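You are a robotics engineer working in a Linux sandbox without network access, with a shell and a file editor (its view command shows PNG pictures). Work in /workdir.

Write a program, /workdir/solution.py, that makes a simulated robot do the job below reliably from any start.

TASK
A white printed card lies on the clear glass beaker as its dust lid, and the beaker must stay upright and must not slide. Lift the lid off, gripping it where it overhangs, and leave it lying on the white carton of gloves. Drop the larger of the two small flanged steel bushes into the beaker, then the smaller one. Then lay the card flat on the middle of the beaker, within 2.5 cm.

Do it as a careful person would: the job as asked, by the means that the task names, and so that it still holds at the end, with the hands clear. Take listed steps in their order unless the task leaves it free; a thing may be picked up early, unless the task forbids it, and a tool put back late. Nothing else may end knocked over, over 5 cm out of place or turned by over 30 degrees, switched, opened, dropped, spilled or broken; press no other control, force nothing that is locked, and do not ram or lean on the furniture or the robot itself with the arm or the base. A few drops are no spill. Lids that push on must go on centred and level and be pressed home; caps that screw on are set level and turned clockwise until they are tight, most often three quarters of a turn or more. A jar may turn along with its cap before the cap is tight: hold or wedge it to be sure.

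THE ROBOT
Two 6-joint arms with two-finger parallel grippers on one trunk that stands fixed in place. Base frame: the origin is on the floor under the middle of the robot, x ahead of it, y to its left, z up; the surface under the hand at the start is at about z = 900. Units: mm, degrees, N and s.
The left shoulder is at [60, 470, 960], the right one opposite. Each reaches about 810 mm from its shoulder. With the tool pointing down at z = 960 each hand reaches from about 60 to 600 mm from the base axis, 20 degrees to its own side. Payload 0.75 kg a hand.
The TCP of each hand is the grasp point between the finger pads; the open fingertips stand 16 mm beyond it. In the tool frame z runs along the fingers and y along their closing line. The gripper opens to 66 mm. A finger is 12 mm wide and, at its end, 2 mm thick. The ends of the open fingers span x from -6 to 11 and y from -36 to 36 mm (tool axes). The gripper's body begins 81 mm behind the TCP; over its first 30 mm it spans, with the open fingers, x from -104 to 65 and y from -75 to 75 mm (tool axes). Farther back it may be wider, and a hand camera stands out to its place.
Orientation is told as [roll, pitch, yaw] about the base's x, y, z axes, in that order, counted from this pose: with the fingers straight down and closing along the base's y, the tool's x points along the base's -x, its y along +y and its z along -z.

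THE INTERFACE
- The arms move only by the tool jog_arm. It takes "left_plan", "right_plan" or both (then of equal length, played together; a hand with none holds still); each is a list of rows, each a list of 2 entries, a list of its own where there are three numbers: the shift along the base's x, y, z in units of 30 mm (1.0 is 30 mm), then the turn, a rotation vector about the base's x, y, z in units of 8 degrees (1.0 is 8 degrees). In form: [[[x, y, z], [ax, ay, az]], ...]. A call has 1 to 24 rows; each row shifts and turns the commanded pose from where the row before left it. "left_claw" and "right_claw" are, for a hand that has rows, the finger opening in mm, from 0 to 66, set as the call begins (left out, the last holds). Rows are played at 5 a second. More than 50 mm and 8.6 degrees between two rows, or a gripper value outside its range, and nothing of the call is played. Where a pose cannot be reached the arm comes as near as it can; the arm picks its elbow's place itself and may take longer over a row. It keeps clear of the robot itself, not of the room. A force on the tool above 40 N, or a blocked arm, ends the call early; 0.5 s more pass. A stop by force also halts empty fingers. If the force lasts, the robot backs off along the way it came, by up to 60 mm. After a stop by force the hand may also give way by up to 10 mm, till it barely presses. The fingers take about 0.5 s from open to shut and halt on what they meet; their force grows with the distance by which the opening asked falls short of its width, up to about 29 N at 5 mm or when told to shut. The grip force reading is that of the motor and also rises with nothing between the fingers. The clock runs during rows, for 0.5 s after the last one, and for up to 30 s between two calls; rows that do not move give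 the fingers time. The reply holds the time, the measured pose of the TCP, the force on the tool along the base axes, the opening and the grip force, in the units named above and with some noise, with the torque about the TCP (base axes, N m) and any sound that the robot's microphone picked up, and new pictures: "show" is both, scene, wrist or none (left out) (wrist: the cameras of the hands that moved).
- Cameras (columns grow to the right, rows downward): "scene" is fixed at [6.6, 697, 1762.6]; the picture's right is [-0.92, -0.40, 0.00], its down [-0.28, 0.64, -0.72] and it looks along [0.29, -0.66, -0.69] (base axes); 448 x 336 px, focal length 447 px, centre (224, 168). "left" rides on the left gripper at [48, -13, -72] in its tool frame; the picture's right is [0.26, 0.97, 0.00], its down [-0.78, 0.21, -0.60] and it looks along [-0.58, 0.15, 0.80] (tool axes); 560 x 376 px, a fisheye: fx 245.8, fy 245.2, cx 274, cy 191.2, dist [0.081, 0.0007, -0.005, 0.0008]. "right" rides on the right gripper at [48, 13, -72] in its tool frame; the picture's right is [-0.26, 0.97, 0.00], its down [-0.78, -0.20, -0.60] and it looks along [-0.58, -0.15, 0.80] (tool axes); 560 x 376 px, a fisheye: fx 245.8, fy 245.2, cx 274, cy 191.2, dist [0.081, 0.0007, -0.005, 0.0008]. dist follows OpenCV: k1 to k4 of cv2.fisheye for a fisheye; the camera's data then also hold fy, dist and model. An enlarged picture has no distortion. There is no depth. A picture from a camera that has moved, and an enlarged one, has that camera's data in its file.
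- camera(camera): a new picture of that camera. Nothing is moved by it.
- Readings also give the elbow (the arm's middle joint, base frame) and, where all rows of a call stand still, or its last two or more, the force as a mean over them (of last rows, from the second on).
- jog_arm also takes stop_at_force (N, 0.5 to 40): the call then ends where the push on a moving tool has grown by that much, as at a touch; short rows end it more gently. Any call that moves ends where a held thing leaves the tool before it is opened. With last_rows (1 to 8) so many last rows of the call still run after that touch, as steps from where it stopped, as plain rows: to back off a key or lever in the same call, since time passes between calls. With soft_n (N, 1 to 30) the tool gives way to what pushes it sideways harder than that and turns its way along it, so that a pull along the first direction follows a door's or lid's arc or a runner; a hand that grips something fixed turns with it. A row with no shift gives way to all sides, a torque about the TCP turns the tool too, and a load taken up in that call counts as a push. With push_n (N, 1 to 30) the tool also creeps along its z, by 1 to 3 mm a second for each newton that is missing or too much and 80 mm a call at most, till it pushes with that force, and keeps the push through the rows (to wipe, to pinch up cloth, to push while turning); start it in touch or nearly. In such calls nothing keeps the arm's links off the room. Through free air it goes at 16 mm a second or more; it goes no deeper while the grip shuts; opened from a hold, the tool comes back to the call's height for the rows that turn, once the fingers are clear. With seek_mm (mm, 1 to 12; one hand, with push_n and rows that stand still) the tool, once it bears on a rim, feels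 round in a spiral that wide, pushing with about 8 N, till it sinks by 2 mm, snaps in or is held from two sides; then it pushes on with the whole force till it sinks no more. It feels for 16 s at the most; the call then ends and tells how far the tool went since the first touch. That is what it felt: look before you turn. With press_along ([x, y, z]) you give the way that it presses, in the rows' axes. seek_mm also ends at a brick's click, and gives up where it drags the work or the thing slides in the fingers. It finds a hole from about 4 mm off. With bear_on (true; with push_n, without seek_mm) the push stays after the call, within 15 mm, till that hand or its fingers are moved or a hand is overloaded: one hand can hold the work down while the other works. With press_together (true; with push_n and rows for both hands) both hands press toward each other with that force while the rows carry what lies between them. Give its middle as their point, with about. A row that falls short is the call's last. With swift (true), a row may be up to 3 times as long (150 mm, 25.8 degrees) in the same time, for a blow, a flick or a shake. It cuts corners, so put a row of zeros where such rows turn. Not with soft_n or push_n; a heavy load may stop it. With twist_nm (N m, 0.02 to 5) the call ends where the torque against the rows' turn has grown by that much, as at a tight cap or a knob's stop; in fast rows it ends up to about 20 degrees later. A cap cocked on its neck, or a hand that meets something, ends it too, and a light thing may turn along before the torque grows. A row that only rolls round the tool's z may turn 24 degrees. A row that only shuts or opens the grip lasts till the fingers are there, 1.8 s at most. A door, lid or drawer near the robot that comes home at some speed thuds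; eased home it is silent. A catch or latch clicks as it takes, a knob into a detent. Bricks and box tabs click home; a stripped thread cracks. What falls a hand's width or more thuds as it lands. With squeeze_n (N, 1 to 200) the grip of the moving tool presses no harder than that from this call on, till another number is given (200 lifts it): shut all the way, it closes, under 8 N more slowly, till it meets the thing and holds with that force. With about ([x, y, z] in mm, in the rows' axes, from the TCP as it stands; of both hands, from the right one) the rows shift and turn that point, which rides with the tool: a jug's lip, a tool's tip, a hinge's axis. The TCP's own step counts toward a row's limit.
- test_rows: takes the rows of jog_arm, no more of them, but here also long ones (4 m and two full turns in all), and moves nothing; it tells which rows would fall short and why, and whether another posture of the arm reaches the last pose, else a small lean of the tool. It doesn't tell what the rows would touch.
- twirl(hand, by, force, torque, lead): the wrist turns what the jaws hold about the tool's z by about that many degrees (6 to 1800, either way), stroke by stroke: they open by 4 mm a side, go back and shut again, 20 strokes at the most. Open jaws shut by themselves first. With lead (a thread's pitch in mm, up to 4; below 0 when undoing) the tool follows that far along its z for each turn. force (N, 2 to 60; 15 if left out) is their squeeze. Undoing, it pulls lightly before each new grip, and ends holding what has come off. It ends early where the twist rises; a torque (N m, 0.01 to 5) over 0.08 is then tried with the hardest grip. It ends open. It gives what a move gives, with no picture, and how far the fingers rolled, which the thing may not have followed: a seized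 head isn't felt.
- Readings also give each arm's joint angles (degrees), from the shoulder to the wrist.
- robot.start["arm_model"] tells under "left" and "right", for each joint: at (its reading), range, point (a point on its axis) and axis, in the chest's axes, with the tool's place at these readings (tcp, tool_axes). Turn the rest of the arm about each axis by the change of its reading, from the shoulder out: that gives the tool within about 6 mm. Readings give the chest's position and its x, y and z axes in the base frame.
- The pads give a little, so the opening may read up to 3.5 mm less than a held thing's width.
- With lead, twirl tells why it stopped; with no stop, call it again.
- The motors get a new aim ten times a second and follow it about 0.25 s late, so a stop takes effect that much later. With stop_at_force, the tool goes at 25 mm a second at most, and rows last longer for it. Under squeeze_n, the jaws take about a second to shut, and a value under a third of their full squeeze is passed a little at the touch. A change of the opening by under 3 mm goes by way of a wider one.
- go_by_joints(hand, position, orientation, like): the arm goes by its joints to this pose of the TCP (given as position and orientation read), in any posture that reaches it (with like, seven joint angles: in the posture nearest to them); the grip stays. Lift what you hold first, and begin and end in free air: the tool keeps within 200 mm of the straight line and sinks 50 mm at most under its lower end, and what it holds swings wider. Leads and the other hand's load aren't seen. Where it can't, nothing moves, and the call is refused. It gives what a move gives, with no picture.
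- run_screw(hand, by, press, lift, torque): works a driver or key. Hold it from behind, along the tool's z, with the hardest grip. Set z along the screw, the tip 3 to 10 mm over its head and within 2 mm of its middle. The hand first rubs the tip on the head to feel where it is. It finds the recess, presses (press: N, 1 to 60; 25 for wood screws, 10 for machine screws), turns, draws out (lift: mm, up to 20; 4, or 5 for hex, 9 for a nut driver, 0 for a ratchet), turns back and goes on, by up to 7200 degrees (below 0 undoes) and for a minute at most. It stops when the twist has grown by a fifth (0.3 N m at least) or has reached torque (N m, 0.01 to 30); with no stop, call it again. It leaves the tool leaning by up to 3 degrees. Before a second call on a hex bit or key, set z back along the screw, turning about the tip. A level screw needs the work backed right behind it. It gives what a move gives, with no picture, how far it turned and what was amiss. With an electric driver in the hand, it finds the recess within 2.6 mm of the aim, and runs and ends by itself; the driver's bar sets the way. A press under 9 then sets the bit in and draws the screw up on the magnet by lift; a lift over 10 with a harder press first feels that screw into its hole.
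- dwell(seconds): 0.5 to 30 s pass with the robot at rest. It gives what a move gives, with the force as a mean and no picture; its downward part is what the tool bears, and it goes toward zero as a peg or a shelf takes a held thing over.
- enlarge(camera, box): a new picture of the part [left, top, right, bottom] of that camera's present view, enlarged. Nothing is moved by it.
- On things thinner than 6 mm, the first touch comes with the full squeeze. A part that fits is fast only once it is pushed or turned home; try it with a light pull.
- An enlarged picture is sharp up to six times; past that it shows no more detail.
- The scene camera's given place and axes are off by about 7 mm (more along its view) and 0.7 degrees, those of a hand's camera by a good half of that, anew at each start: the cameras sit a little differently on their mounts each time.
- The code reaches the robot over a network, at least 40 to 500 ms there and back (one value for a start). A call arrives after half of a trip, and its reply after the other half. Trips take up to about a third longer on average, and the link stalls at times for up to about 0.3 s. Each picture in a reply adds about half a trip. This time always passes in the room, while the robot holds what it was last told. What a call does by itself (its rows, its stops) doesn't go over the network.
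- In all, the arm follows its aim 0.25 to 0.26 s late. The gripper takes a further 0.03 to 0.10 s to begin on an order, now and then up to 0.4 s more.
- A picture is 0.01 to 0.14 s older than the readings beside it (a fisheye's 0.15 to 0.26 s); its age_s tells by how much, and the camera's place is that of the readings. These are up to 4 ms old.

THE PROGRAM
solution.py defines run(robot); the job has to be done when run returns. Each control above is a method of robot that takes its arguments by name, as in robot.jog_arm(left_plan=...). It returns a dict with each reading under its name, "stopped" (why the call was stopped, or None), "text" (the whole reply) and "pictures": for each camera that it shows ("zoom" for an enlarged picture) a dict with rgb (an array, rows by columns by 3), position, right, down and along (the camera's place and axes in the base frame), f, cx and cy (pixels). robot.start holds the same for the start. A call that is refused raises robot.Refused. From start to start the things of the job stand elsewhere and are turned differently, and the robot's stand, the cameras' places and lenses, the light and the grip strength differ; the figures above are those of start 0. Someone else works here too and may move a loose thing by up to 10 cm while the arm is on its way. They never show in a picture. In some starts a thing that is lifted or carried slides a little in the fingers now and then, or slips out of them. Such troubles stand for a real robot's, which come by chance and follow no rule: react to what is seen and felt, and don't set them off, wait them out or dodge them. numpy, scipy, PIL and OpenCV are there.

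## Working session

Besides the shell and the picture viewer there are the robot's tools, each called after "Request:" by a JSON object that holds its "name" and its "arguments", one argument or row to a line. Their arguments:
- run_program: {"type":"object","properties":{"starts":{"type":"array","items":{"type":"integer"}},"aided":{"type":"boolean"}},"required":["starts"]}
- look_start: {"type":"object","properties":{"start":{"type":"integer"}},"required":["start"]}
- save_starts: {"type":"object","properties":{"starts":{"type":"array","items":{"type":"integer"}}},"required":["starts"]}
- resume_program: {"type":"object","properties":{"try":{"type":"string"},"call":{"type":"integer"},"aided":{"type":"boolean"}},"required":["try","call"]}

Start 0 reads:
time: 0.0
left_position: [300.7, 469.8, 1178.6]
left_orientation: [0.0, 0.4, 0.1]
left_wrist_force: [0.0, 0.4, -0.3]
left_ft_torque: [0.0, 0.02, 0.03]
left_opening: 66.0
left_gripper_force: 0.1
left_joint angles: [0.0, -17.8, 0.0, 85.4, 0.0, 112.9, 0.1]
left_elbow: [25.0, 470.0, 1264.1]
right_position: [302.4, -185.4, 1181.6]
right_orientation: [-0.4, 0.4, 0.1]
right_wrist_force: [-0.9, -1.1, -0.7]
right_ft_torque: [-0.04, 0.03, -0.02]
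right_opening: 66.0
right_gripper_force: 0.0
right_joint angles: [49.5, 9.5, 0.0, 53.7, 0.1, 117.4, 49.4]
right_elbow: [130.0, -388.1, 1245.9]
chest position: [-0.1, 0.0, 960.0]
chest axes: [[1.0, 0.0, 0.0], [0.0, 1.0, 0.0], [0.0, 0.0, 1.0]]
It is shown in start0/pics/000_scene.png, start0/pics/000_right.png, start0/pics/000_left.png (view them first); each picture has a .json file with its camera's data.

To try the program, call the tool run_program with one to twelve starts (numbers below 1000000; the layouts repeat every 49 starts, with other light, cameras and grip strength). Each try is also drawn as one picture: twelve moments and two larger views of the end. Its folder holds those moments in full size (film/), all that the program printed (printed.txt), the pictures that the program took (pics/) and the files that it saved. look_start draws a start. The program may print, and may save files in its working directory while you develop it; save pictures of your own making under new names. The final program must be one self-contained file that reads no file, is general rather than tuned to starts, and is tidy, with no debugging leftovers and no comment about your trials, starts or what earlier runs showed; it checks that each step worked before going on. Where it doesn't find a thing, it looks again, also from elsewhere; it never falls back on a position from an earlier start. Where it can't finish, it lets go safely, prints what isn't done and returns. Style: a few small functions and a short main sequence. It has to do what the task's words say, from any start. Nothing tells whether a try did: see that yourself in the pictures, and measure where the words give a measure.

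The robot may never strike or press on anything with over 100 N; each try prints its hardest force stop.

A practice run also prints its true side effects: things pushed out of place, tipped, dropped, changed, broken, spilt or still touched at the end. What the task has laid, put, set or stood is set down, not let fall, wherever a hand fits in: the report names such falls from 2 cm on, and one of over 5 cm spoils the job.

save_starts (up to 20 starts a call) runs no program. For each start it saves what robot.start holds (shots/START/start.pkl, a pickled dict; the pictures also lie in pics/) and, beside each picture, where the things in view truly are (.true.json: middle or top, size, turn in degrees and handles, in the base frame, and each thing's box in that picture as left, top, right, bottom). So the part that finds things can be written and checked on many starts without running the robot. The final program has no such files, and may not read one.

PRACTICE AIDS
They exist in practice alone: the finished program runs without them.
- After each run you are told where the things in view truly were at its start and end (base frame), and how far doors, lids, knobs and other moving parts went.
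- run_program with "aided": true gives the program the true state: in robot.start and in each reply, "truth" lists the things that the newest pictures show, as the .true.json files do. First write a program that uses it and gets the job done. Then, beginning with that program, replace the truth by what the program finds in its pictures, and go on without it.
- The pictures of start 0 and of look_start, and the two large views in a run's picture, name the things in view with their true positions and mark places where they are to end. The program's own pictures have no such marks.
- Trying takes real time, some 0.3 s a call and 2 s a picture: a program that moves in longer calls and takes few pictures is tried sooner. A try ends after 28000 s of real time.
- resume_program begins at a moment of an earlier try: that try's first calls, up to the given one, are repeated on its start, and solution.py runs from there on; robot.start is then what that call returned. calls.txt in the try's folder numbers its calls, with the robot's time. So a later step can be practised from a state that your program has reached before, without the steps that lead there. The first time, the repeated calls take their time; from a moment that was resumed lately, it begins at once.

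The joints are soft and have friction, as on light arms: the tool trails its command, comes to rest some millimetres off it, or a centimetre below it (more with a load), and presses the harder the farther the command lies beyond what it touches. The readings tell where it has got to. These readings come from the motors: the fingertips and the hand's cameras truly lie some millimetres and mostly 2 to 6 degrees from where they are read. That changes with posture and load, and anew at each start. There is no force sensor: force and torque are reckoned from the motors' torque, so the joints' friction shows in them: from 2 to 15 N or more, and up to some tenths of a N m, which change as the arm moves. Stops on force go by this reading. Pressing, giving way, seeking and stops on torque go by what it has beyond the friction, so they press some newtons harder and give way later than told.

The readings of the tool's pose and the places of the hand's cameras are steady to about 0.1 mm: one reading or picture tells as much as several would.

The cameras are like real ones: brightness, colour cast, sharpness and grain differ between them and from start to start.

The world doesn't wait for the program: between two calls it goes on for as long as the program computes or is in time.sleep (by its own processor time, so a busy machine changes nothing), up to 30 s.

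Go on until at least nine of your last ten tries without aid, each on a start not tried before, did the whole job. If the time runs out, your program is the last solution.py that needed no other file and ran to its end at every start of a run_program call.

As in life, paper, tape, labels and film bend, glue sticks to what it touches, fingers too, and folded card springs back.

```bash
cd /workdir; ls -laR . | head -50; cat start0/pics/*.json; nproc; free -g; python3 -c "import cv2, numpy, scipy; print(cv2.__version__, numpy.__version__, scipy.__version__)"; pip list 2>/dev/null
```

```text
.:
total 16
drwxr-xr-x  4 agent agent 4096 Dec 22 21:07 .
drwxr-xr-x 22 root  root  4096 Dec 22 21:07 ..
drwxr-xr-x  2 agent agent 4096 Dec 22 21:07 pics
drwxr-xr-x  3 agent agent 4096 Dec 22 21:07 start0

./pics:
total 8
drwxr-xr-x 2 agent agent 4096 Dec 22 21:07 .
drwxr-xr-x 4 agent agent 4096 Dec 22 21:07 ..

./start0:
total 12
drwxr-xr-x 3 agent agent 4096 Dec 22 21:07 .
drwxr-xr-x 4 agent agent 4096 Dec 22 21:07 ..
drwxr-xr-x 2 agent agent 4096 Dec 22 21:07 pics

./start0/pics:
total 864
drwxr-xr-x 2 agent agent   4096 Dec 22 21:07 .
drwxr-xr-x 3 agent agent   4096 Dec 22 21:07 ..
-rw-r--r-- 1 agent agent    269 Jan  1  1970 000_left.json
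-rw-r--r-- 1 agent agent 313437 Jan  1  1970 000_left.png
-rw-r--r-- 1 agent agent    272 Jan  1  1970 000_right.json
-rw-r--r-- 1 agent agent 298048 Jan  1  1970 000_right.png
-rw-r--r-- 1 agent agent    193 Jan  1  1970 000_scene.json
-rw-r--r-- 1 agent agent 247279 Jan  1  1970 000_scene.png
{"position": [252.8, 457.5, 1251.4], "right": [-0.2582, 0.9661, 0.0016], "down": [0.7796, 0.2073, 0.591], "along": [0.5706, 0.1539, -0.8067], "f": 245.8, "cx": 274.0, "cy": 191.2, "fy": 245.2, "dist": [0.081, 0.0007, -0.005, 0.0008], "model": "fisheye", "age_s": 0.244}{"position": [253.7, -171.9, 1254.7], "right": [0.2527, 0.9675, -0.0091], "down": [0.7806, -0.1984, 0.5928], "along": [0.5716, -0.1569, -0.8053], "f": 245.8, "cx": 274.0, "cy": 191.2, "fy": 245.2, "dist": [0.081, 0.0007, -0.005, 0.0008], "model": "fisheye", "age_s": 0.21}{"position": [6.6, 697.0, 1762.6], "right": [-0.9162, -0.4008, 0.0], "down": [-0.278, 0.6356, -0.7202], "along": [0.2886, -0.6599, -0.6937], "f": 446.7, "cx": 224.0, "cy": 168.0, "age_s": 0.11}2
               total        used        free      shared  buff/cache   available
Mem:               3           0           3           0           0           3
Swap:              0           0           0
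4.12.0 2.3.5 1.16.1
```

View /workdir/start0/pics/000_scene.png

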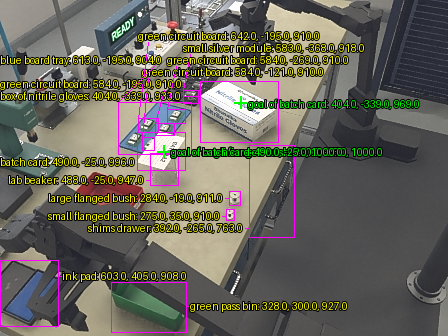

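View /workdir/start0/pics/000_right.png

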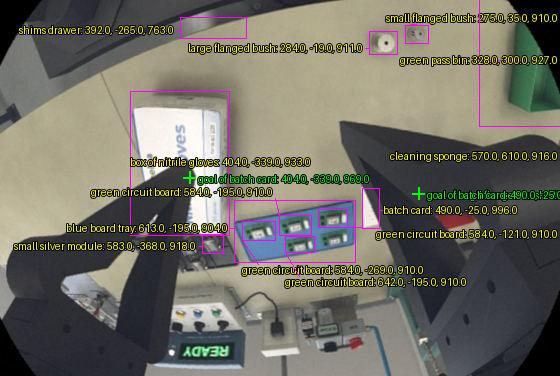

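View /workdir/start0/pics/000_left.png

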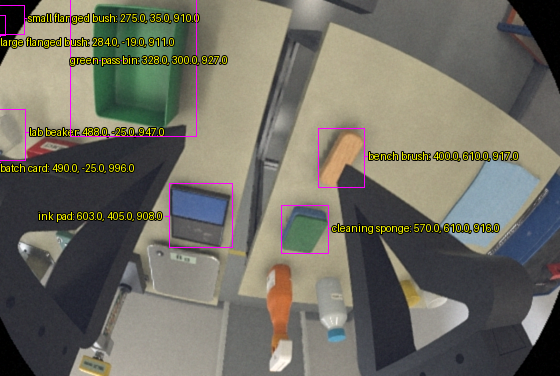

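Request:
{"name": "save_starts", "arguments": {
  "starts": [0,1,2,3,4,5,6,7,8,9,10,11,12,13,14,15,16,17,18,19]
}}

```text
shots/0: start.pkl, pics/000_scene.true.json, pics/000_right.true.json, pics/000_left.true.json
shots/1: start.pkl, pics/000_scene.true.json, pics/000_right.true.json, pics/000_left.true.json
shots/2: start.pkl, pics/000_scene.true.json, pics/000_right.true.json, pics/000_left.true.json
shots/3: start.pkl, pics/000_scene.true.json, pics/000_right.true.json, pics/000_left.true.json
shots/4: start.pkl, pics/000_scene.true.json, pics/000_right.true.json, pics/000_left.true.json
shots/5: start.pkl, pics/000_scene.true.json, pics/000_right.true.json, pics/000_left.true.json
shots/6: start.pkl, pics/000_scene.true.json, pics/000_right.true.json, pics/000_left.true.json
shots/7: start.pkl, pics/000_scene.true.json, pics/000_right.true.json, pics/000_left.true.json
shots/8: start.pkl, pics/000_scene.true.json, pics/000_right.true.json, pics/000_left.true.json
shots/9: start.pkl, pics/000_scene.true.json, pics/000_right.true.json, pics/000_left.true.json
shots/10: start.pkl, pics/000_scene.true.json, pics/000_right.true.json, pics/000_left.true.json
shots/11: start.pkl, pics/000_scene.true.json, pics/000_right.true.json, pics/000_left.true.json
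shots/12: start.pkl, pics/000_scene.true.json, pics/000_right.true.json, pics/000_left.true.json
shots/13: start.pkl, pics/000_scene.true.json, pics/000_right.true.json, pics/000_left.true.json
shots/14: start.pkl, pics/000_scene.true.json, pics/000_right.true.json, pics/000_left.true.json
shots/15: start.pkl, pics/000_scene.true.json, pics/000_right.true.json, pics/000_left.true.json
shots/16: start.pkl, pics/000_scene.true.json, pics/000_right.true.json, pics/000_left.true.json
shots/17: start.pkl, pics/000_scene.true.json, pics/000_right.true.json, pics/000_left.true.json
shots/18: start.pkl, pics/000_scene.true.json, pics/000_right.true.json, pics/000_left.true.json
shots/19: start.pkl, pics/000_scene.true.json, pics/000_right.true.json, pics/000_left.true.json
```

```bash
cd /workdir; ls -R shots/0; cat shots/0/pics/000_scene.true.json; python3 -c "
import pickle
d=pickle.load(open('shots/0/start.pkl','rb'))
for k,v in d.items():
    if k=='pictures':
        for c,p in v.items(): print(c,{a:(b if a!='rgb' else b.shape) for a,b in p.items()})
    else: print(k,v)
"
```

```text
shots/0:
pics
start.pkl

shots/0/pics:
000_left.json
000_left.png
000_left.true.json
000_right.json
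000_right.png
000_right.true.json
000_scene.json
000_scene.png
000_scene.true.json
{"time_s": 0.0, "things": [{"name": "batch card", "centre": [490.0, -25.0, 996.0], "size": [127.0, 76.0, 2.0], "yaw": 92.0, "tilt": 0, "foot_top_z": [995.0, 997.0], "box": [137, 132, 185, 170]}, {"name": "box of nitrile gloves", "centre": [404.0, -339.0, 933.0], "size": [215.0, 122.0, 66.0], "yaw": 161.0, "tilt": 0, "foot_top_z": [900.0, 966.0], "box": [200, 81, 278, 142]}, {"name": "large flanged bush", "centre": [284.0, -19.0, 911.0], "size": [27.0, 26.0, 22.0], "yaw": -169.0, "tilt": 0, "foot_top_z": [900.0, 922.0], "box": [229, 191, 240, 205]}, {"name": "lab beaker", "centre": [488.0, -25.0, 947.0], "size": [75.0, 71.0, 95.0], "yaw": 3.0, "tilt": 0, "foot_top_z": [900.0, 995.0], "box": [150, 153, 178, 185]}, {"name": "small flanged bush", "centre": [275.0, 35.0, 910.0], "size": [19.0, 18.0, 20.0], "yaw": 1.0, "tilt": 0, "foot_top_z": [900.0, 920.0], "box": [226, 209, 234, 220]}, {"name": "bench brush", "centre": [400.0, 610.0, 917.0], "size": [95.0, 36.0, 34.0], "yaw": 175.0, "tilt": 0, "foot_top_z": [900.0, 934.0]}, {"name": "green pass bin", "centre": [328.0, 300.0, 927.0], "size": [110.0, 150.0, 55.0], "yaw": 90.0, "tilt": 0, "foot_top_z": [900.0, 955.0], "box": [111, 282, 186, 332]}, {"name": "green circuit board", "centre": [584.0, -195.0, 910.0], "size": [56.0, 38.0, 11.0], "yaw": 94.0, "tilt": 0, "foot_top_z": [904.0, 915.0], "box": [155, 123, 174, 135]}, {"name": "ink pad", "centre": [603.0, 405.0, 908.0], "size": [110.0, 144.0, 16.0], "yaw": -90.0, "tilt": 0, "foot_top_z": [900.0, 916.0], "box": [0, 260, 58, 326]}, {"name": "green circuit board", "centre": [584.0, -121.0, 910.0], "size": [56.0, 38.0, 11.0], "yaw": 86.0, "tilt": 0, "foot_top_z": [904.0, 915.0], "box": [142, 137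, 154, 150]}, {"name": "cleaning sponge", "centre": [570.0, 610.0, 916.0], "corners": [[525.0, 640.0, 929.0], [525.0, 580.0, 903.0], [615.0, 580.0, 903.0], [615.0, 640.0, 903.0]], "top_z": 932.0}, {"name": "green circuit board", "centre": [584.0, -269.0, 910.0], "size": [56.0, 38.0, 11.0], "yaw": 93.0, "tilt": 0, "foot_top_z": [904.0, 915.0], "box": [167, 109, 185, 123]}, {"name": "blue board tray", "centre": [613.0, -195.0, 904.0], "size": [236.0, 124.0, 8.0], "yaw": 90.0, "tilt": 0, "foot_top_z": [900.0, 908.0], "box": [118, 102, 191, 154]}, {"name": "small silver module", "centre": [583.0, -368.0, 918.0], "size": [32.0, 40.0, 28.0], "yaw": 93.0, "tilt": 0, "foot_top_z": [904.0, 931.0], "box": [183, 90, 198, 103]}, {"name": "shims drawer", "centre": [392.0, -265.0, 763.0], "handles": [[214.0, -266.0, 781.0]], "moves": "slides", "axis": [-1.0, 0.0, 0.0], "now": 0.0, "shut_open": [0.0, 340.0], "box": [249, 145, 294, 237]}, {"name": "green circuit board", "centre": [642.0, -195.0, 910.0], "size": [56.0, 38.0, 11.0], "yaw": 91.0, "tilt": 0, "foot_top_z": [904.0, 915.0], "box": [138, 118, 158, 132]}]}stopped None
text time: 0.0
left_position: [300.7, 469.8, 1178.6]
left_orientation: [0.0, 0.4, 0.1]
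left_wrist_force: [0.0, 0.4, -0.3]
left_ft_torque: [0.0, 0.02, 0.03]
left_opening: 66.0
left_gripper_force: 0.1
left_joint angles: [0.0, -17.8, 0.0, 85.4, 0.0, 112.9, 0.1]
left_elbow: [25.0, 470.0, 1264.1]
right_position: [302.4, -185.4, 1181.6]
right_orientation: [-0.4, 0.4, 0.1]
right_wrist_force: [-0.9, -1.1, -0.7]
right_ft_torque: [-0.04, 0.03, -0.02]
right_opening: 66.0
right_gripper_force: 0.0
right_joint angles: [49.5, 9.5, 0.0, 53.7, 0.1, 117.4, 49.4]
right_elbow: [130.0, -388.1, 1245.9]
chest position: [-0.1, 0.0, 960.0]
chest axes: [[1.0, 0.0, 0.0], [0.0, 1.0, 0.0], [0.0, 0.0, 1.0]]
time 0.0
left_position [300.7, 469.8, 1178.6]
left_orientation [0.0, 0.4, 0.1]
left_wrist_force [0.0, 0.4, -0.3]
left_ft_torque [0.0, 0.02, 0.03]
left_opening 66.0
left_gripper_force 0.1
left_joint angles [0.0, -17.8, 0.0, 85.4, 0.0, 112.9, 0.1]
left_elbow [25.0, 470.0, 1264.1]
right_position [302.4, -185.4, 1181.6]
right_orientation [-0.4, 0.4, 0.1]
right_wrist_force [-0.9, -1.1, -0.7]
right_ft_torque [-0.04, 0.03, -0.02]
right_opening 66.0
right_gripper_force 0.0
right_joint angles [49.5, 9.5, 0.0, 53.7, 0.1, 117.4, 49.4]
right_elbow [130.0, -388.1, 1245.9]
chest position [-0.1, 0.0, 960.0]
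chest axes [[1.0, 0.0, 0.0], [0.0, 1.0, 0.0], [0.0, 0.0, 1.0]]
scene {'position': array([   6.6,  697. , 1762.6]), 'right': array([-0.9162, -0.4008,  0.    ]), 'down': array([-0.278 ,  0.6356, -0.7202]), 'along': array([ 0.2886, -0.6599, -0.6937]), 'f': 446.7, 'cx': 224.0, 'cy': 168.0, 'age_s': 0.11, 'rgb': (336, 448, 3)}
right {'position': array([ 253.7, -171.9, 1254.7]), 'right': array([ 0.2527,  0.9675, -0.0091]), 'down': array([ 0.7806, -0.1984,  0.5928]), 'along': array([ 0.5716, -0.1569, -0.8053]), 'f': 245.8, 'cx': 274.0, 'cy': 191.2, 'fy': 245.2, 'dist': array([ 0.081 ,  0.0007, -0.005 ,  0.0008]), 'model': 'fisheye', 'age_s': 0.21, 'rgb': (376, 560, 3)}
left {'position': array([ 252.8,  457.5, 1251.4]), 'right': array([-0.2582,  0.9661,  0.0016]), 'down': array([0.7796, 0.2073, 0.591 ]), 'along': array([ 0.5706,  0.1539, -0.8067]), 'f': 245.8, 'cx': 274.0, 'cy': 191.2, 'fy': 245.2, 'dist': array([ 0.081 ,  0.0007, -0.005 ,  0.0008]), 'model': 'fisheye', 'age_s': 0.244, 'rgb': (376, 560, 3)}
arm_model {'left': {'at': [0.03, -17.8, 0.0, 85.37, 0.03, 112.88, 0.08], 'range': [[-175.0, 175.0], [-104.0, 70.0], [0.0, 0.0], [2.0, 178.0], [-175.0, 175.0], [-105.0, 126.0], [-175.0, 175.0]], 'point': [[60.0, 470.0, -48.1], [60.0, 470.0, 0.0], [60.0, 470.0, 0.0], [25.0, 470.0, 303.8], [209.8, 469.9, 380.1], [302.3, 469.9, 418.3], [301.5, 469.8, 313.6]], 'axis': [[0.0, 0.0, -1.0], [0.0005, 1.0, 0.0], [0.0, 0.0, 0.0], [0.0005, 1.0, 0.0], [-0.9244, 0.0004, -0.3815], [0.0007, 1.0, -0.0005], [0.0079, 0.0005, 1.0]], 'slides': [False, False, False, False, False, False, False], 'tcp': [300.8, 469.8, 218.6], 'tool_axes': [[-1.0, -0.0015, 0.0071], [-0.0015, 1.0, -0.0005], [-0.0071, -0.0005, -1.0]]}, 'right': {'at': [49.55, 9.5, 0.0, 53.68, 0.06, 117.44, 49.4], 'range': [[-175.0, 175.0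], [-104.0, 70.0], [0.0, 0.0], [2.0, 178.0], [-175.0, 175.0], [-105.0, 126.0], [-175.0, 175.0]], 'point': [[60.0, -470.0, -48.0], [60.0, -470.0, 0.0], [60.0, -470.0, 0.0], [130.2, -387.6, 286.1], [246.0, -251.8, 376.3], [303.9, -183.9, 421.4], [303.1, -184.7, 316.7]], 'axis': [[0.0, 0.0, 1.0], [-0.761, 0.6488, 0.0], [0.0, 0.0, 0.0], [-0.761, 0.6488, 0.0], [0.579, 0.6791, 0.4512], [-0.7612, 0.6485, 0.0009], [-0.0077, -0.0077, -0.9999]], 'slides': [False, False, False, False, False, False, False], 'tcp': [302.5, -185.4, 221.7], 'tool_axes': [[-1.0, -0.0023, 0.0069], [-0.0023, 1.0, -0.0077], [-0.0069, -0.0077, -0.9999]]}}
```

```bash
cd /workdir; mkdir -p dev; python3 -c "
import cv2,numpy as np
for k in range(0,20,6):
    ims=[cv2.resize(cv2.imread(f'shots/{min(i,19)}/pics/000_scene.png'),None,fx=1.5,fy=1.5,interpolation=cv2.INTER_CUBIC) for i in range(k,k+6)]
    cv2.imwrite(f'dev/sc{k}.png',np.vstack([np.hstack(ims[:3]),np.hstack(ims[3:])]))
"
```

```text
(no output)
```

View /workdir/dev/sc0.png

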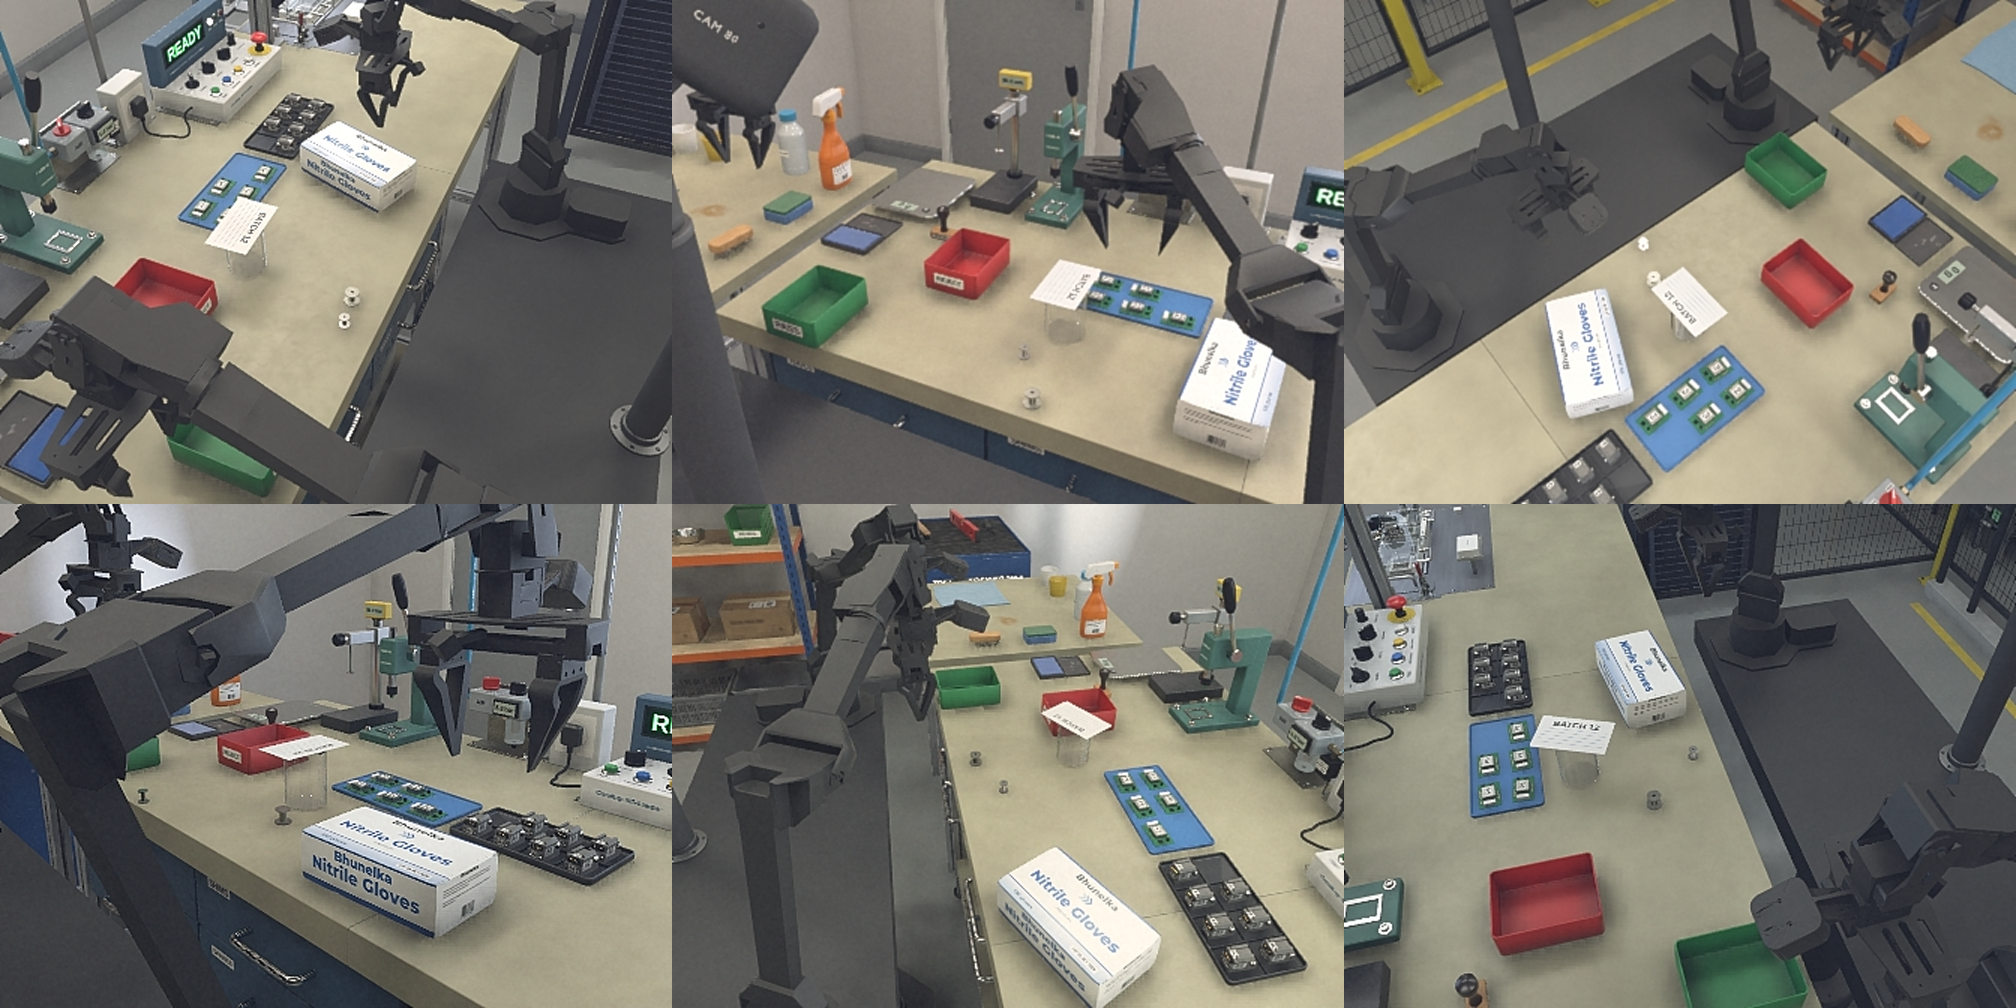

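```bash
cd /workdir; cat > dev/tab.py <<'E'
import json,pickle,glob,sys,os
import numpy as np
def truth(i):
    T={}
    for c in ['scene','right','left']:
        for t in json.load(open(f'shots/{i}/pics/000_{c}.true.json'))['things']: T[t['name']]=t
    return T
if __name__=='__main__':
  for i in sorted(map(int,os.listdir('shots'))):
    T=truth(i); d=pickle.load(open(f'shots/{i}/start.pkl','rb'))
    print(i,'R',d['right_position'],d['right_orientation'],'L',d['left_position'],'chest',d['chest position'],'cam',d['pictures']['scene']['position'],d['pictures']['scene']['f'], d['arm_model']['right']['point'][1])
    for n in ['batch card','lab beaker','box of nitrile gloves','large flanged bush','small flanged bush','blue board tray','red reject bin']:
        t=T.get(n)
        print('    ',n,None if t is None else (t['centre'],t['size'],t['yaw'],t['tilt'],t['foot_top_z']))
E
python3 dev/tab.py
```

```text
0 R [302.4, -185.4, 1181.6] [-0.4, 0.4, 0.1] L [300.7, 469.8, 1178.6] chest [-0.1, 0.0, 960.0] cam [   6.6  697.  1762.6] 446.7 [60.0, -470.0, 0.0]
     batch card ([490.0, -25.0, 996.0], [127.0, 76.0, 2.0], 92.0, 0, [995.0, 997.0])
     lab beaker ([488.0, -25.0, 947.0], [75.0, 71.0, 95.0], 3.0, 0, [900.0, 995.0])
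     box of nitrile gloves ([404.0, -339.0, 933.0], [215.0, 122.0, 66.0], 161.0, 0, [900.0, 966.0])
     large flanged bush ([284.0, -19.0, 911.0], [27.0, 26.0, 22.0], -169.0, 0, [900.0, 922.0])
     small flanged bush ([275.0, 35.0, 910.0], [19.0, 18.0, 20.0], 1.0, 0, [900.0, 920.0])
     blue board tray ([613.0, -195.0, 904.0], [236.0, 124.0, 8.0], 90.0, 0, [900.0, 908.0])
     red reject bin None
1 R [302.2, -185.3, 1182.2] [-0.3, 0.4, 0.2] L [300.5, 470.1, 1178.7] chest [0.2, 0.0, 960.0] cam [-458.1 -369.2 1621.5] 461.6 [60.0, -470.0, 0.0]
     batch card ([437.0, -50.0, 996.0], [127.0, 76.0, 2.0], 180.0, 0, [995.0, 997.0])
     lab beaker ([437.0, -52.0, 947.0], [75.0, 71.0, 95.0], 90.0, 0, [900.0, 995.0])
     box of nitrile gloves ([387.0, -337.0, 933.0], [215.0, 122.0, 66.0], -2.0, 0, [900.0, 966.0])
     large flanged bush ([252.0, -72.0, 911.0], [27.0, 26.0, 22.0], -3.0, 0, [900.0, 922.0])
     small flanged bush ([346.0, -17.0, 910.0], [19.0, 18.0, 20.0], 109.0, 0, [900.0, 920.0])
     blue board tray ([572.0, -145.0, 904.0], [236.0, 124.0, 8.0], 90.0, 0, [900.0, 908.0])
     red reject bin None
2 R [295.6, -195.3, 1182.5] [-0.4, 0.4, 0.1] L [300.4, 470.6, 1178.2] chest [-0.1, 0.0, 960.0] cam [ 924.5 -450.9 2098.4] 461.6 [60.0, -470.0, 0.0]
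     batch card ([451.0, -50.0, 996.0], [127.0, 76.0, 2.0], 180.0, 0, [995.0, 997.0])
     lab beaker ([451.0, -52.0, 947.0], [75.0, 71.0, 95.0], 90.0, 0, [900.0, 995.0])
     box of nitrile gloves ([388.0, -239.0, 933.0], [215.0, 122.0, 66.0], 157.0, 0, [900.0, 966.0])
     large flanged bush ([331.0, -42.0, 911.0], [27.0, 26.0, 22.0], -125.0, 0, [900.0, 922.0])
     small flanged bush ([248.0, -5.0, 910.0], [19.0, 18.0, 20.0], -115.0, 0, [900.0, 920.0])
     blue board tray ([586.0, -145.0, 904.0], [236.0, 124.0, 8.0], 90.0, 0, [900.0, 908.0])
     red reject bin None
3 R [300.5, -469.4, 1158.4] [0.0, 0.4, -0.1] L [255.6, 137.1, 1181.6] chest [-0.1, -0.2, 960.0] cam [-125.5 -758.6 1296.3] 461.6 [60.0, -470.0, 0.0]
     batch card ([531.0, 50.0, 996.0], [127.0, 76.0, 2.0], 180.0, 0, [995.0, 997.0])
     lab beaker ([531.0, 48.0, 947.0], [75.0, 71.0, 95.0], 90.0, 0, [900.0, 995.0])
     box of nitrile gloves ([425.0, -252.0, 933.0], [215.0, 122.0, 66.0], -87.0, 0, [900.0, 966.0])
     large flanged bush ([454.0, 11.0, 911.0], [27.0, 26.0, 22.0], 180.0, 0, [900.0, 922.0])
     small flanged bush ([336.0, 235.0, 910.0], [19.0, 18.0, 20.0], 158.0, 0, [900.0, 920.0])
     blue board tray None
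     red reject bin None
4 R [253.1, -141.2, 1182.1] [-0.4, 0.3, 0.2] L [265.4, 117.7, 1181.9] chest [-0.0, 0.1, 959.9] cam [ 232.3 -862.7 1593.6] 361.3 [60.0, -470.0, 0.0]
     batch card ([580.0, 43.0, 996.0], [127.0, 76.0, 2.0], 119.0, 0, [995.0, 997.0])
     lab beaker ([578.0, 42.0, 947.0], [75.0, 71.0, 95.0], 29.0, 0, [900.0, 995.0])
     box of nitrile gloves ([442.0, -388.0, 933.0], [215.0, 122.0, 66.0], -64.0, 0, [900.0, 966.0])
     large flanged bush ([373.0, 66.0, 911.0], [27.0, 26.0, 22.0], 52.0, 0, [900.0, 922.0])
     small flanged bush ([412.0, -37.0, 910.0], [19.0, 18.0, 20.0], -161.0, 0, [900.0, 920.0])
     blue board tray None
     red reject bin None
5 R [276.1, -221.6, 1182.3] [-0.4, 0.2, 0.1] L [300.3, 469.9, 1177.4] chest [-0.1, 0.0, 959.9] cam [ 517.7  696.3 1727.1] 411.6 [60.0, -470.0, 0.0]
     batch card ([525.0, -88.0, 996.0], [127.0, 76.0, 2.0], 157.0, 0, [995.0, 997.0])
     lab beaker ([524.0, -89.0, 947.0], [75.0, 71.0, 95.0], 67.0, 0, [900.0, 995.0])
     box of nitrile gloves ([375.0, -290.0, 933.0], [215.0, 122.0, 66.0], 98.0, 0, [900.0, 966.0])
     large flanged bush ([411.0, 14.0, 911.0], [27.0, 26.0, 22.0], 6.0, 0, [900.0, 922.0])
     small flanged bush ([318.0, -79.0, 910.0], [19.0, 18.0, 20.0], 33.0, 0, [900.0, 920.0])
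     blue board tray None
     red reject bin None
6 R [300.8, -469.7, 1158.4] [0.0, 0.3, -0.2] L [261.6, 126.6, 1181.4] chest [0.1, 0.0, 959.8] cam [ 504.5  690.3 1634. ] 410.2 [60.0, -470.0, 0.0]
     batch card ([481.0, 38.0, 996.0], [127.0, 76.0, 2.0], -29.0, 0, [995.0, 997.0])
     lab beaker ([482.0, 40.0, 947.0], [75.0, 71.0, 95.0], -119.0, 0, [900.0, 995.0])
     box of nitrile gloves ([380.0, -194.0, 933.0], [215.0, 122.0, 66.0], -152.0, 0, [900.0, 966.0])
     large flanged bush ([387.0, 29.0, 911.0], [27.0, 26.0, 22.0], -173.0, 0, [900.0, 922.0])
     small flanged bush ([239.0, 352.0, 910.0], [19.0, 18.0, 20.0], 43.0, 0, [900.0, 920.0])
     blue board tray None
     red reject bin None
7 R [308.2, -282.9, 1182.9] [-0.2, 0.3, 0.1] L [300.5, 469.9, 1158.1] chest [0.1, 0.0, 960.0] cam [-218.6 -444.8 1779.4] 461.6 [60.0, -470.0, 0.0]
     batch card ([447.0, -50.0, 996.0], [127.0, 76.0, 2.0], -180.0, 0, [995.0, 997.0])
     lab beaker ([447.0, -52.0, 947.0], [75.0, 71.0, 95.0], 90.0, 0, [900.0, 995.0])
     box of nitrile gloves ([421.0, -246.0, 933.0], [215.0, 122.0, 66.0], -103.0, 0, [900.0, 966.0])
     large flanged bush ([235.0, -136.0, 911.0], [27.0, 26.0, 22.0], -29.0, 0, [900.0, 922.0])
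     small flanged bush ([292.0, -125.0, 910.0], [19.0, 18.0, 20.0], 88.0, 0, [900.0, 920.0])
     blue board tray ([582.0, -145.0, 904.0], [236.0, 124.0, 8.0], 90.0, 0, [900.0, 908.0])
     red reject bin None
8 R [270.8, -227.4, 1182.7] [-0.3, 0.4, 0.2] L [301.1, 470.7, 1179.1] chest [0.0, 0.1, 959.8] cam [ -79.5  703.9 1639.3] 461.6 [60.0, -470.0, 0.0]
     batch card ([572.0, -36.0, 996.0], [127.0, 76.0, 2.0], 164.0, 0, [995.0, 997.0])
     lab beaker ([572.0, -38.0, 947.0], [75.0, 71.0, 95.0], 74.0, 0, [900.0, 995.0])
     box of nitrile gloves ([440.0, -373.0, 933.0], [215.0, 122.0, 66.0], 45.0, 0, [900.0, 966.0])
     large flanged bush ([308.0, -155.0, 911.0], [27.0, 26.0, 22.0], -166.0, 0, [900.0, 922.0])
     small flanged bush ([473.0, -33.0, 910.0], [19.0, 18.0, 20.0], -151.0, 0, [900.0, 920.0])
     blue board tray None
     red reject bin None
9 R [254.6, -139.9, 1181.9] [-0.6, 0.3, 0.0] L [300.5, 469.8, 1178.4] chest [-0.0, -0.0, 960.1] cam [ 523.5  733.3 1664.2] 459.1 [60.0, -470.0, 0.0]
     batch card ([446.0, -50.0, 996.0], [127.0, 76.0, 2.0], 180.0, 0, [995.0, 997.0])
     lab beaker ([446.0, -52.0, 947.0], [75.0, 71.0, 95.0], 90.0, 0, [900.0, 995.0])
     box of nitrile gloves ([311.0, -259.0, 933.0], [215.0, 122.0, 66.0], 178.0, 0, [900.0, 966.0])
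     large flanged bush ([320.0, -107.0, 911.0], [27.0, 26.0, 22.0], 138.0, 0, [900.0, 922.0])
     small flanged bush ([375.0, 48.0, 910.0], [19.0, 18.0, 20.0], 98.0, 0, [900.0, 920.0])
     blue board tray ([581.0, -145.0, 904.0], [236.0, 124.0, 8.0], 90.0, 0, [900.0, 908.0])
     red reject bin None
10 R [300.5, -470.1, 1158.5] [-0.1, 0.3, -0.1] L [274.8, 224.4, 1182.3] chest [-0.0, -0.0, 960.0] cam [ 890.9 -359.2 1786.9] 400.2 [60.0, -470.0, 0.0]
     batch card ([612.0, 251.0, 996.0], [127.0, 76.0, 2.0], -51.0, 0, [995.0, 997.0])
     lab beaker ([613.0, 252.0, 947.0], [75.0, 71.0, 95.0], -140.0, 0, [900.0, 995.0])
     box of nitrile gloves ([465.0, -178.0, 933.0], [215.0, 122.0, 66.0], 30.0, 0, [900.0, 966.0])
     large flanged bush ([260.0, 73.0, 911.0], [27.0, 26.0, 22.0], -74.0, 0, [900.0, 922.0])
     small flanged bush ([277.0, 248.0, 910.0], [19.0, 18.0, 20.0], 22.0, 0, [900.0, 920.0])
     blue board tray None
     red reject bin None
11 R [259.9, -128.2, 1181.6] [-0.5, 0.3, 0.1] L [300.0, 469.8, 1177.7] chest [-0.1, 0.1, 959.9] cam [ 934.9  206.7 1813.9] 368.2 [60.0, -470.0, 0.0]
     batch card ([532.0, 4.0, 996.0], [127.0, 76.0, 2.0], -168.0, 0, [995.0, 997.0])
     lab beaker ([532.0, 2.0, 947.0], [75.0, 71.0, 95.0], 102.0, 0, [900.0, 995.0])
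     box of nitrile gloves ([327.0, -332.0, 933.0], [215.0, 122.0, 66.0], 133.0, 0, [900.0, 966.0])
     large flanged bush ([310.0, -150.0, 911.0], [27.0, 26.0, 22.0], -98.0, 0, [900.0, 922.0])
     small flanged bush ([277.0, 82.0, 910.0], [19.0, 18.0, 20.0], -36.0, 0, [900.0, 920.0])
     blue board tray ([571.0, -195.0, 904.0], [236.0, 124.0, 8.0], 90.0, 0, [900.0, 908.0])
     red reject bin ([521.0, 130.0, 927.0], [110.0, 150.0, 55.0], 90.0, 0, [900.0, 955.0])
12 R [306.2, -178.1, 1182.2] [-0.4, 0.4, 0.1] L [300.4, 470.4, 1178.1] chest [-0.2, 0.0, 960.1] cam [ -23.3  710.7 2147.6] 461.6 [60.0, -470.0, 0.0]
     batch card ([550.0, -51.0, 996.0], [127.0, 76.0, 2.0], -20.0, 0, [995.0, 997.0])
     lab beaker ([551.0, -49.0, 947.0], [75.0, 71.0, 95.0], -110.0, 0, [900.0, 995.0])
     box of nitrile gloves ([481.0, -251.0, 933.0], [215.0, 122.0, 66.0], -111.0, 0, [900.0, 966.0])
     large flanged bush ([359.0, -87.0, 911.0], [27.0, 26.0, 22.0], -158.0, 0, [900.0, 922.0])
     small flanged bush ([323.0, 104.0, 910.0], [19.0, 18.0, 20.0], 74.0, 0, [900.0, 920.0])
     blue board tray None
     red reject bin None
13 R [262.0, -125.6, 1181.8] [-0.5, 0.3, 0.1] L [300.4, 469.6, 1177.5] chest [-0.0, -0.0, 960.0] cam [ 612.9 -760.2 1630.9] 345.2 [60.0, -470.0, 0.0]
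     batch card ([582.0, 50.0, 996.0], [127.0, 76.0, 2.0], 138.0, 0, [995.0, 997.0])
     lab beaker ([581.0, 49.0, 947.0], [75.0, 71.0, 95.0], 48.0, 0, [900.0, 995.0])
     box of nitrile gloves ([440.0, -352.0, 933.0], [215.0, 122.0, 66.0], 87.0, 0, [900.0, 966.0])
     large flanged bush ([472.0, -118.0, 911.0], [27.0, 26.0, 22.0], -74.0, 0, [900.0, 922.0])
     small flanged bush ([488.0, 56.0, 910.0], [19.0, 18.0, 20.0], -148.0, 0, [900.0, 920.0])
     blue board tray None
     red reject bin None
14 R [297.2, -193.5, 1182.1] [-0.5, 0.4, 0.1] L [300.4, 469.8, 1178.6] chest [0.1, -0.1, 960.2] cam [ 901.8  536.5 1643.3] 408.4 [60.0, -470.0, 0.0]
     batch card ([525.0, -91.0, 996.0], [127.0, 76.0, 2.0], 69.0, 0, [995.0, 997.0])
     lab beaker ([523.0, -90.0, 947.0], [75.0, 71.0, 95.0], -21.0, 0, [900.0, 995.0])
     box of nitrile gloves ([373.0, -264.0, 933.0], [215.0, 122.0, 66.0], -26.0, 0, [900.0, 966.0])
     large flanged bush ([293.0, -118.0, 911.0], [27.0, 26.0, 22.0], -98.0, 0, [900.0, 922.0])
     small flanged bush ([365.0, -24.0, 910.0], [19.0, 18.0, 20.0], 52.0, 0, [900.0, 920.0])
     blue board tray ([646.0, -145.0, 904.0], [236.0, 124.0, 8.0], 90.0, 0, [900.0, 908.0])
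     red reject bin None
15 R [301.7, -185.0, 1181.9] [-0.4, 0.3, 0.1] L [300.6, 470.0, 1178.3] chest [-0.1, -0.2, 959.9] cam [ 754.   512.8 1777.2] 461.6 [60.0, -470.0, 0.0]
     batch card ([437.0, -50.0, 996.0], [127.0, 76.0, 2.0], 180.0, 0, [995.0, 997.0])
     lab beaker ([437.0, -52.0, 947.0], [75.0, 71.0, 95.0], 90.0, 0, [900.0, 995.0])
     box of nitrile gloves ([366.0, -292.0, 933.0], [215.0, 122.0, 66.0], 17.0, 0, [900.0, 966.0])
     large flanged bush ([260.0, -13.0, 911.0], [27.0, 26.0, 22.0], 5.0, 0, [900.0, 922.0])
     small flanged bush ([303.0, -7.0, 910.0], [19.0, 18.0, 20.0], 71.0, 0, [900.0, 920.0])
     blue board tray ([572.0, -145.0, 904.0], [236.0, 124.0, 8.0], 90.0, 0, [900.0, 908.0])
     red reject bin None
16 R [275.6, -222.0, 1182.5] [-0.3, 0.3, 0.2] L [300.2, 470.4, 1179.5] chest [0.1, -0.1, 959.8] cam [-551.3 -732.9 2290.3] 461.6 [60.0, -470.0, 0.0]
     batch card ([542.0, -117.0, 996.0], [127.0, 76.0, 2.0], -5.0, 0, [995.0, 997.0])
     lab beaker ([542.0, -115.0, 947.0], [75.0, 71.0, 95.0], -95.0, 0, [900.0, 995.0])
     box of nitrile gloves ([352.0, -249.0, 933.0], [215.0, 122.0, 66.0], -99.0, 0, [900.0, 966.0])
     large flanged bush ([247.0, -202.0, 911.0], [27.0, 26.0, 22.0], -79.0, 0, [900.0, 922.0])
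     small flanged bush ([440.0, 3.0, 910.0], [19.0, 18.0, 20.0], 102.0, 0, [900.0, 920.0])
     blue board tray None
     red reject bin None
17 R [302.3, -184.1, 1182.3] [-0.3, 0.3, 0.1] L [300.6, 470.1, 1178.1] chest [-0.1, -0.1, 960.1] cam [ 789.2  410.4 1784.2] 461.6 [60.0, -470.0, 0.0]
     batch card ([549.0, -29.0, 996.0], [127.0, 76.0, 2.0], 114.0, 0, [995.0, 997.0])
     lab beaker ([547.0, -30.0, 947.0], [75.0, 71.0, 95.0], 24.0, 0, [900.0, 995.0])
     box of nitrile gloves ([375.0, -178.0, 933.0], [215.0, 122.0, 66.0], -5.0, 0, [900.0, 966.0])
     large flanged bush ([303.0, -59.0, 911.0], [27.0, 26.0, 22.0], -146.0, 0, [900.0, 922.0])
     small flanged bush ([256.0, 33.0, 910.0], [19.0, 18.0, 20.0], 162.0, 0, [900.0, 920.0])
     blue board tray None
     red reject bin None
18 R [270.4, -229.1, 1182.7] [-0.4, 0.3, 0.0] L [300.4, 470.2, 1158.0] chest [0.1, -0.1, 960.1] cam [1012.3 -311.4 1675.1] 437.9 [60.0, -470.0, 0.0]
     batch card ([493.0, -50.0, 996.0], [127.0, 76.0, 2.0], 180.0, 0, [995.0, 997.0])
     lab beaker ([493.0, -52.0, 947.0], [75.0, 71.0, 95.0], 90.0, 0, [900.0, 995.0])
     box of nitrile gloves ([407.0, -306.0, 933.0], [215.0, 122.0, 66.0], 62.0, 0, [900.0, 966.0])
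     large flanged bush ([297.0, -63.0, 911.0], [27.0, 26.0, 22.0], -146.0, 0, [900.0, 922.0])
     small flanged bush ([403.0, -99.0, 910.0], [19.0, 18.0, 20.0], 167.0, 0, [900.0, 920.0])
     blue board tray None
     red reject bin None
19 R [300.5, -469.7, 1178.0] [-0.1, 0.4, -0.1] L [265.0, 117.7, 1181.9] chest [0.1, 0.0, 960.0] cam [-274.6  323.1 1526.4] 444.7 [60.0, -470.0, 0.0]
     batch card ([513.0, 98.0, 996.0], [127.0, 76.0, 2.0], -125.0, 0, [995.0, 997.0])
     lab beaker ([514.0, 97.0, 947.0], [75.0, 71.0, 95.0], 145.0, 0, [900.0, 995.0])
     box of nitrile gloves ([318.0, -284.0, 933.0], [215.0, 122.0, 66.0], -101.0, 0, [900.0, 966.0])
     large flanged bush ([237.0, 73.0, 911.0], [27.0, 26.0, 22.0], -15.0, 0, [900.0, 922.0])
     small flanged bush ([299.0, 144.0, 910.0], [19.0, 18.0, 20.0], 66.0, 0, [900.0, 920.0])
     blue board tray None
     red reject bin ([522.0, 230.0, 927.0], [110.0, 150.0, 55.0], 90.0, 0, [900.0, 955.0])
```

View /workdir/dev/sc6.png

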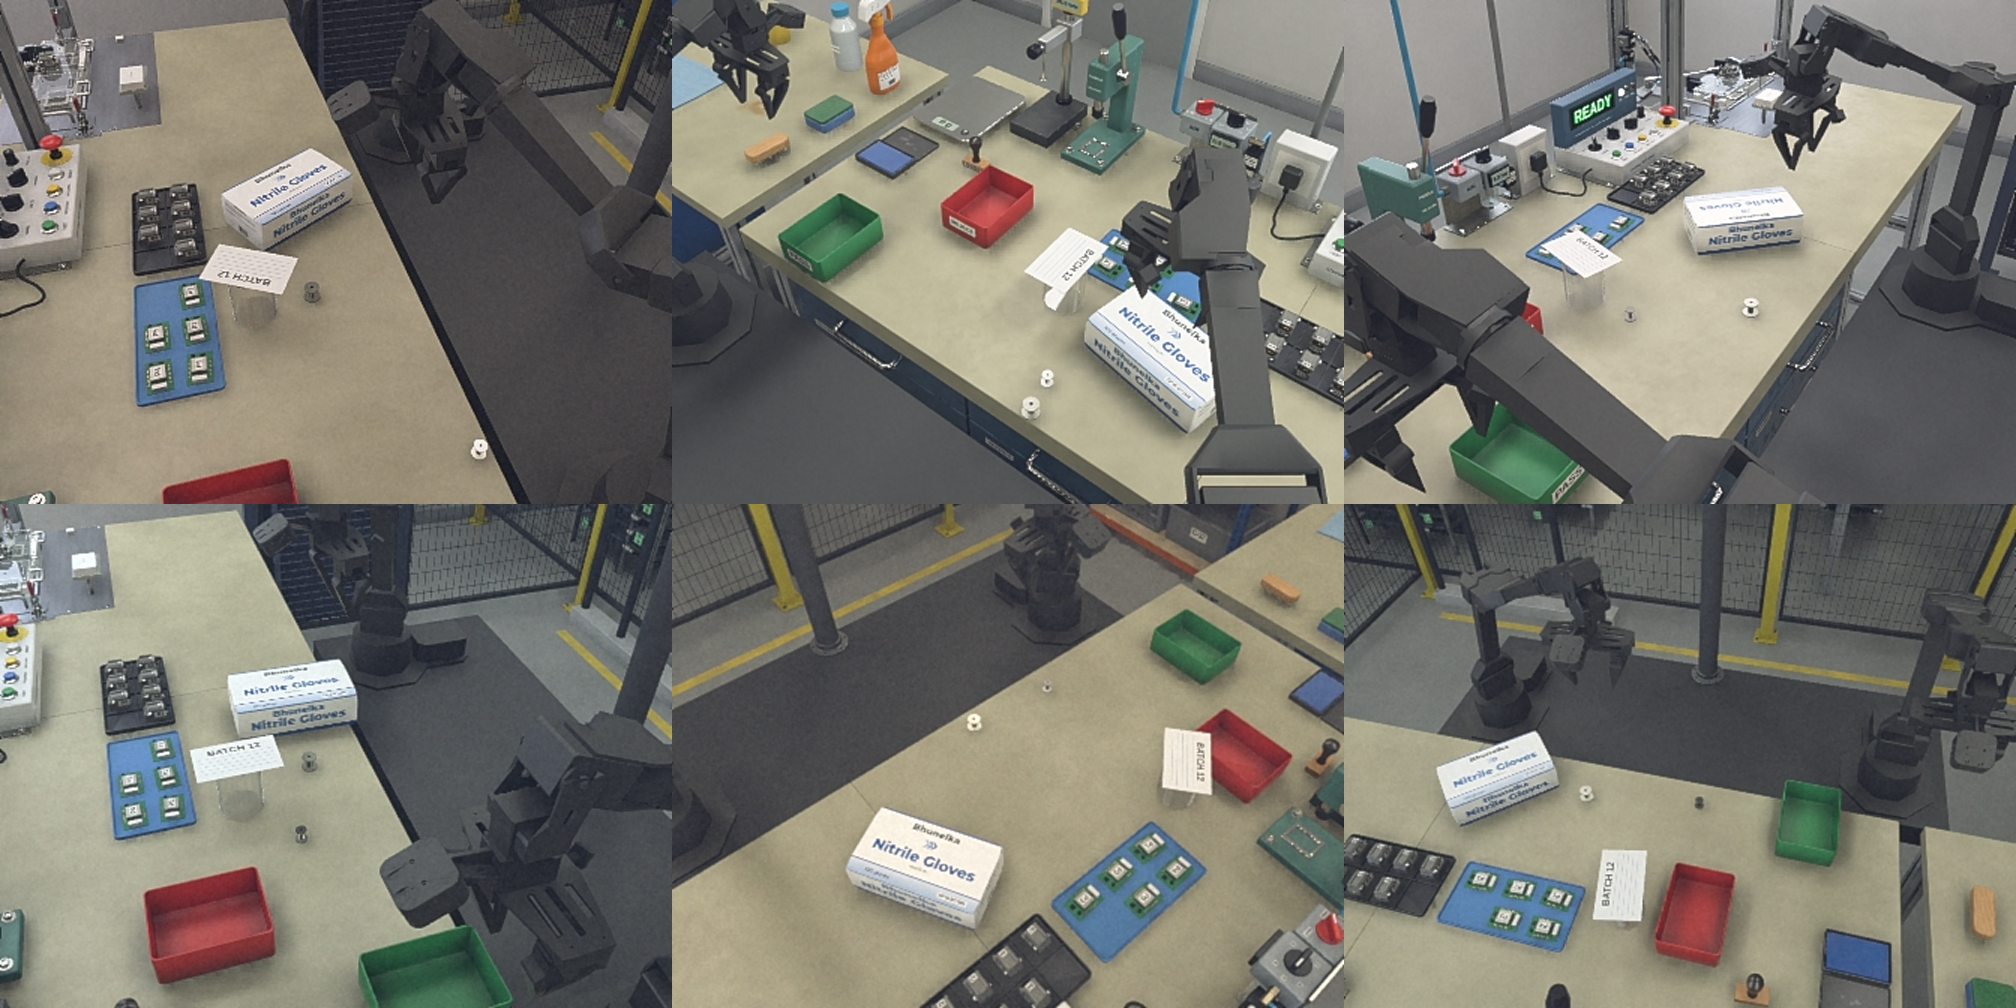

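```bash
cd /workdir; python3 -c "
import cv2,numpy as np
ims=[cv2.imread(f'shots/{i}/pics/000_{c}.png') for i,c in [(0,'right'),(1,'right'),(2,'right'),(3,'left'),(4,'left'),(4,'right'),(6,'left'),(9,'right'),(10,'left')]]
cv2.imwrite(f'dev/w.png',np.vstack([np.hstack(ims[k:k+3]) for k in (0,3,6)]))
"
```

```text
(no output)
```

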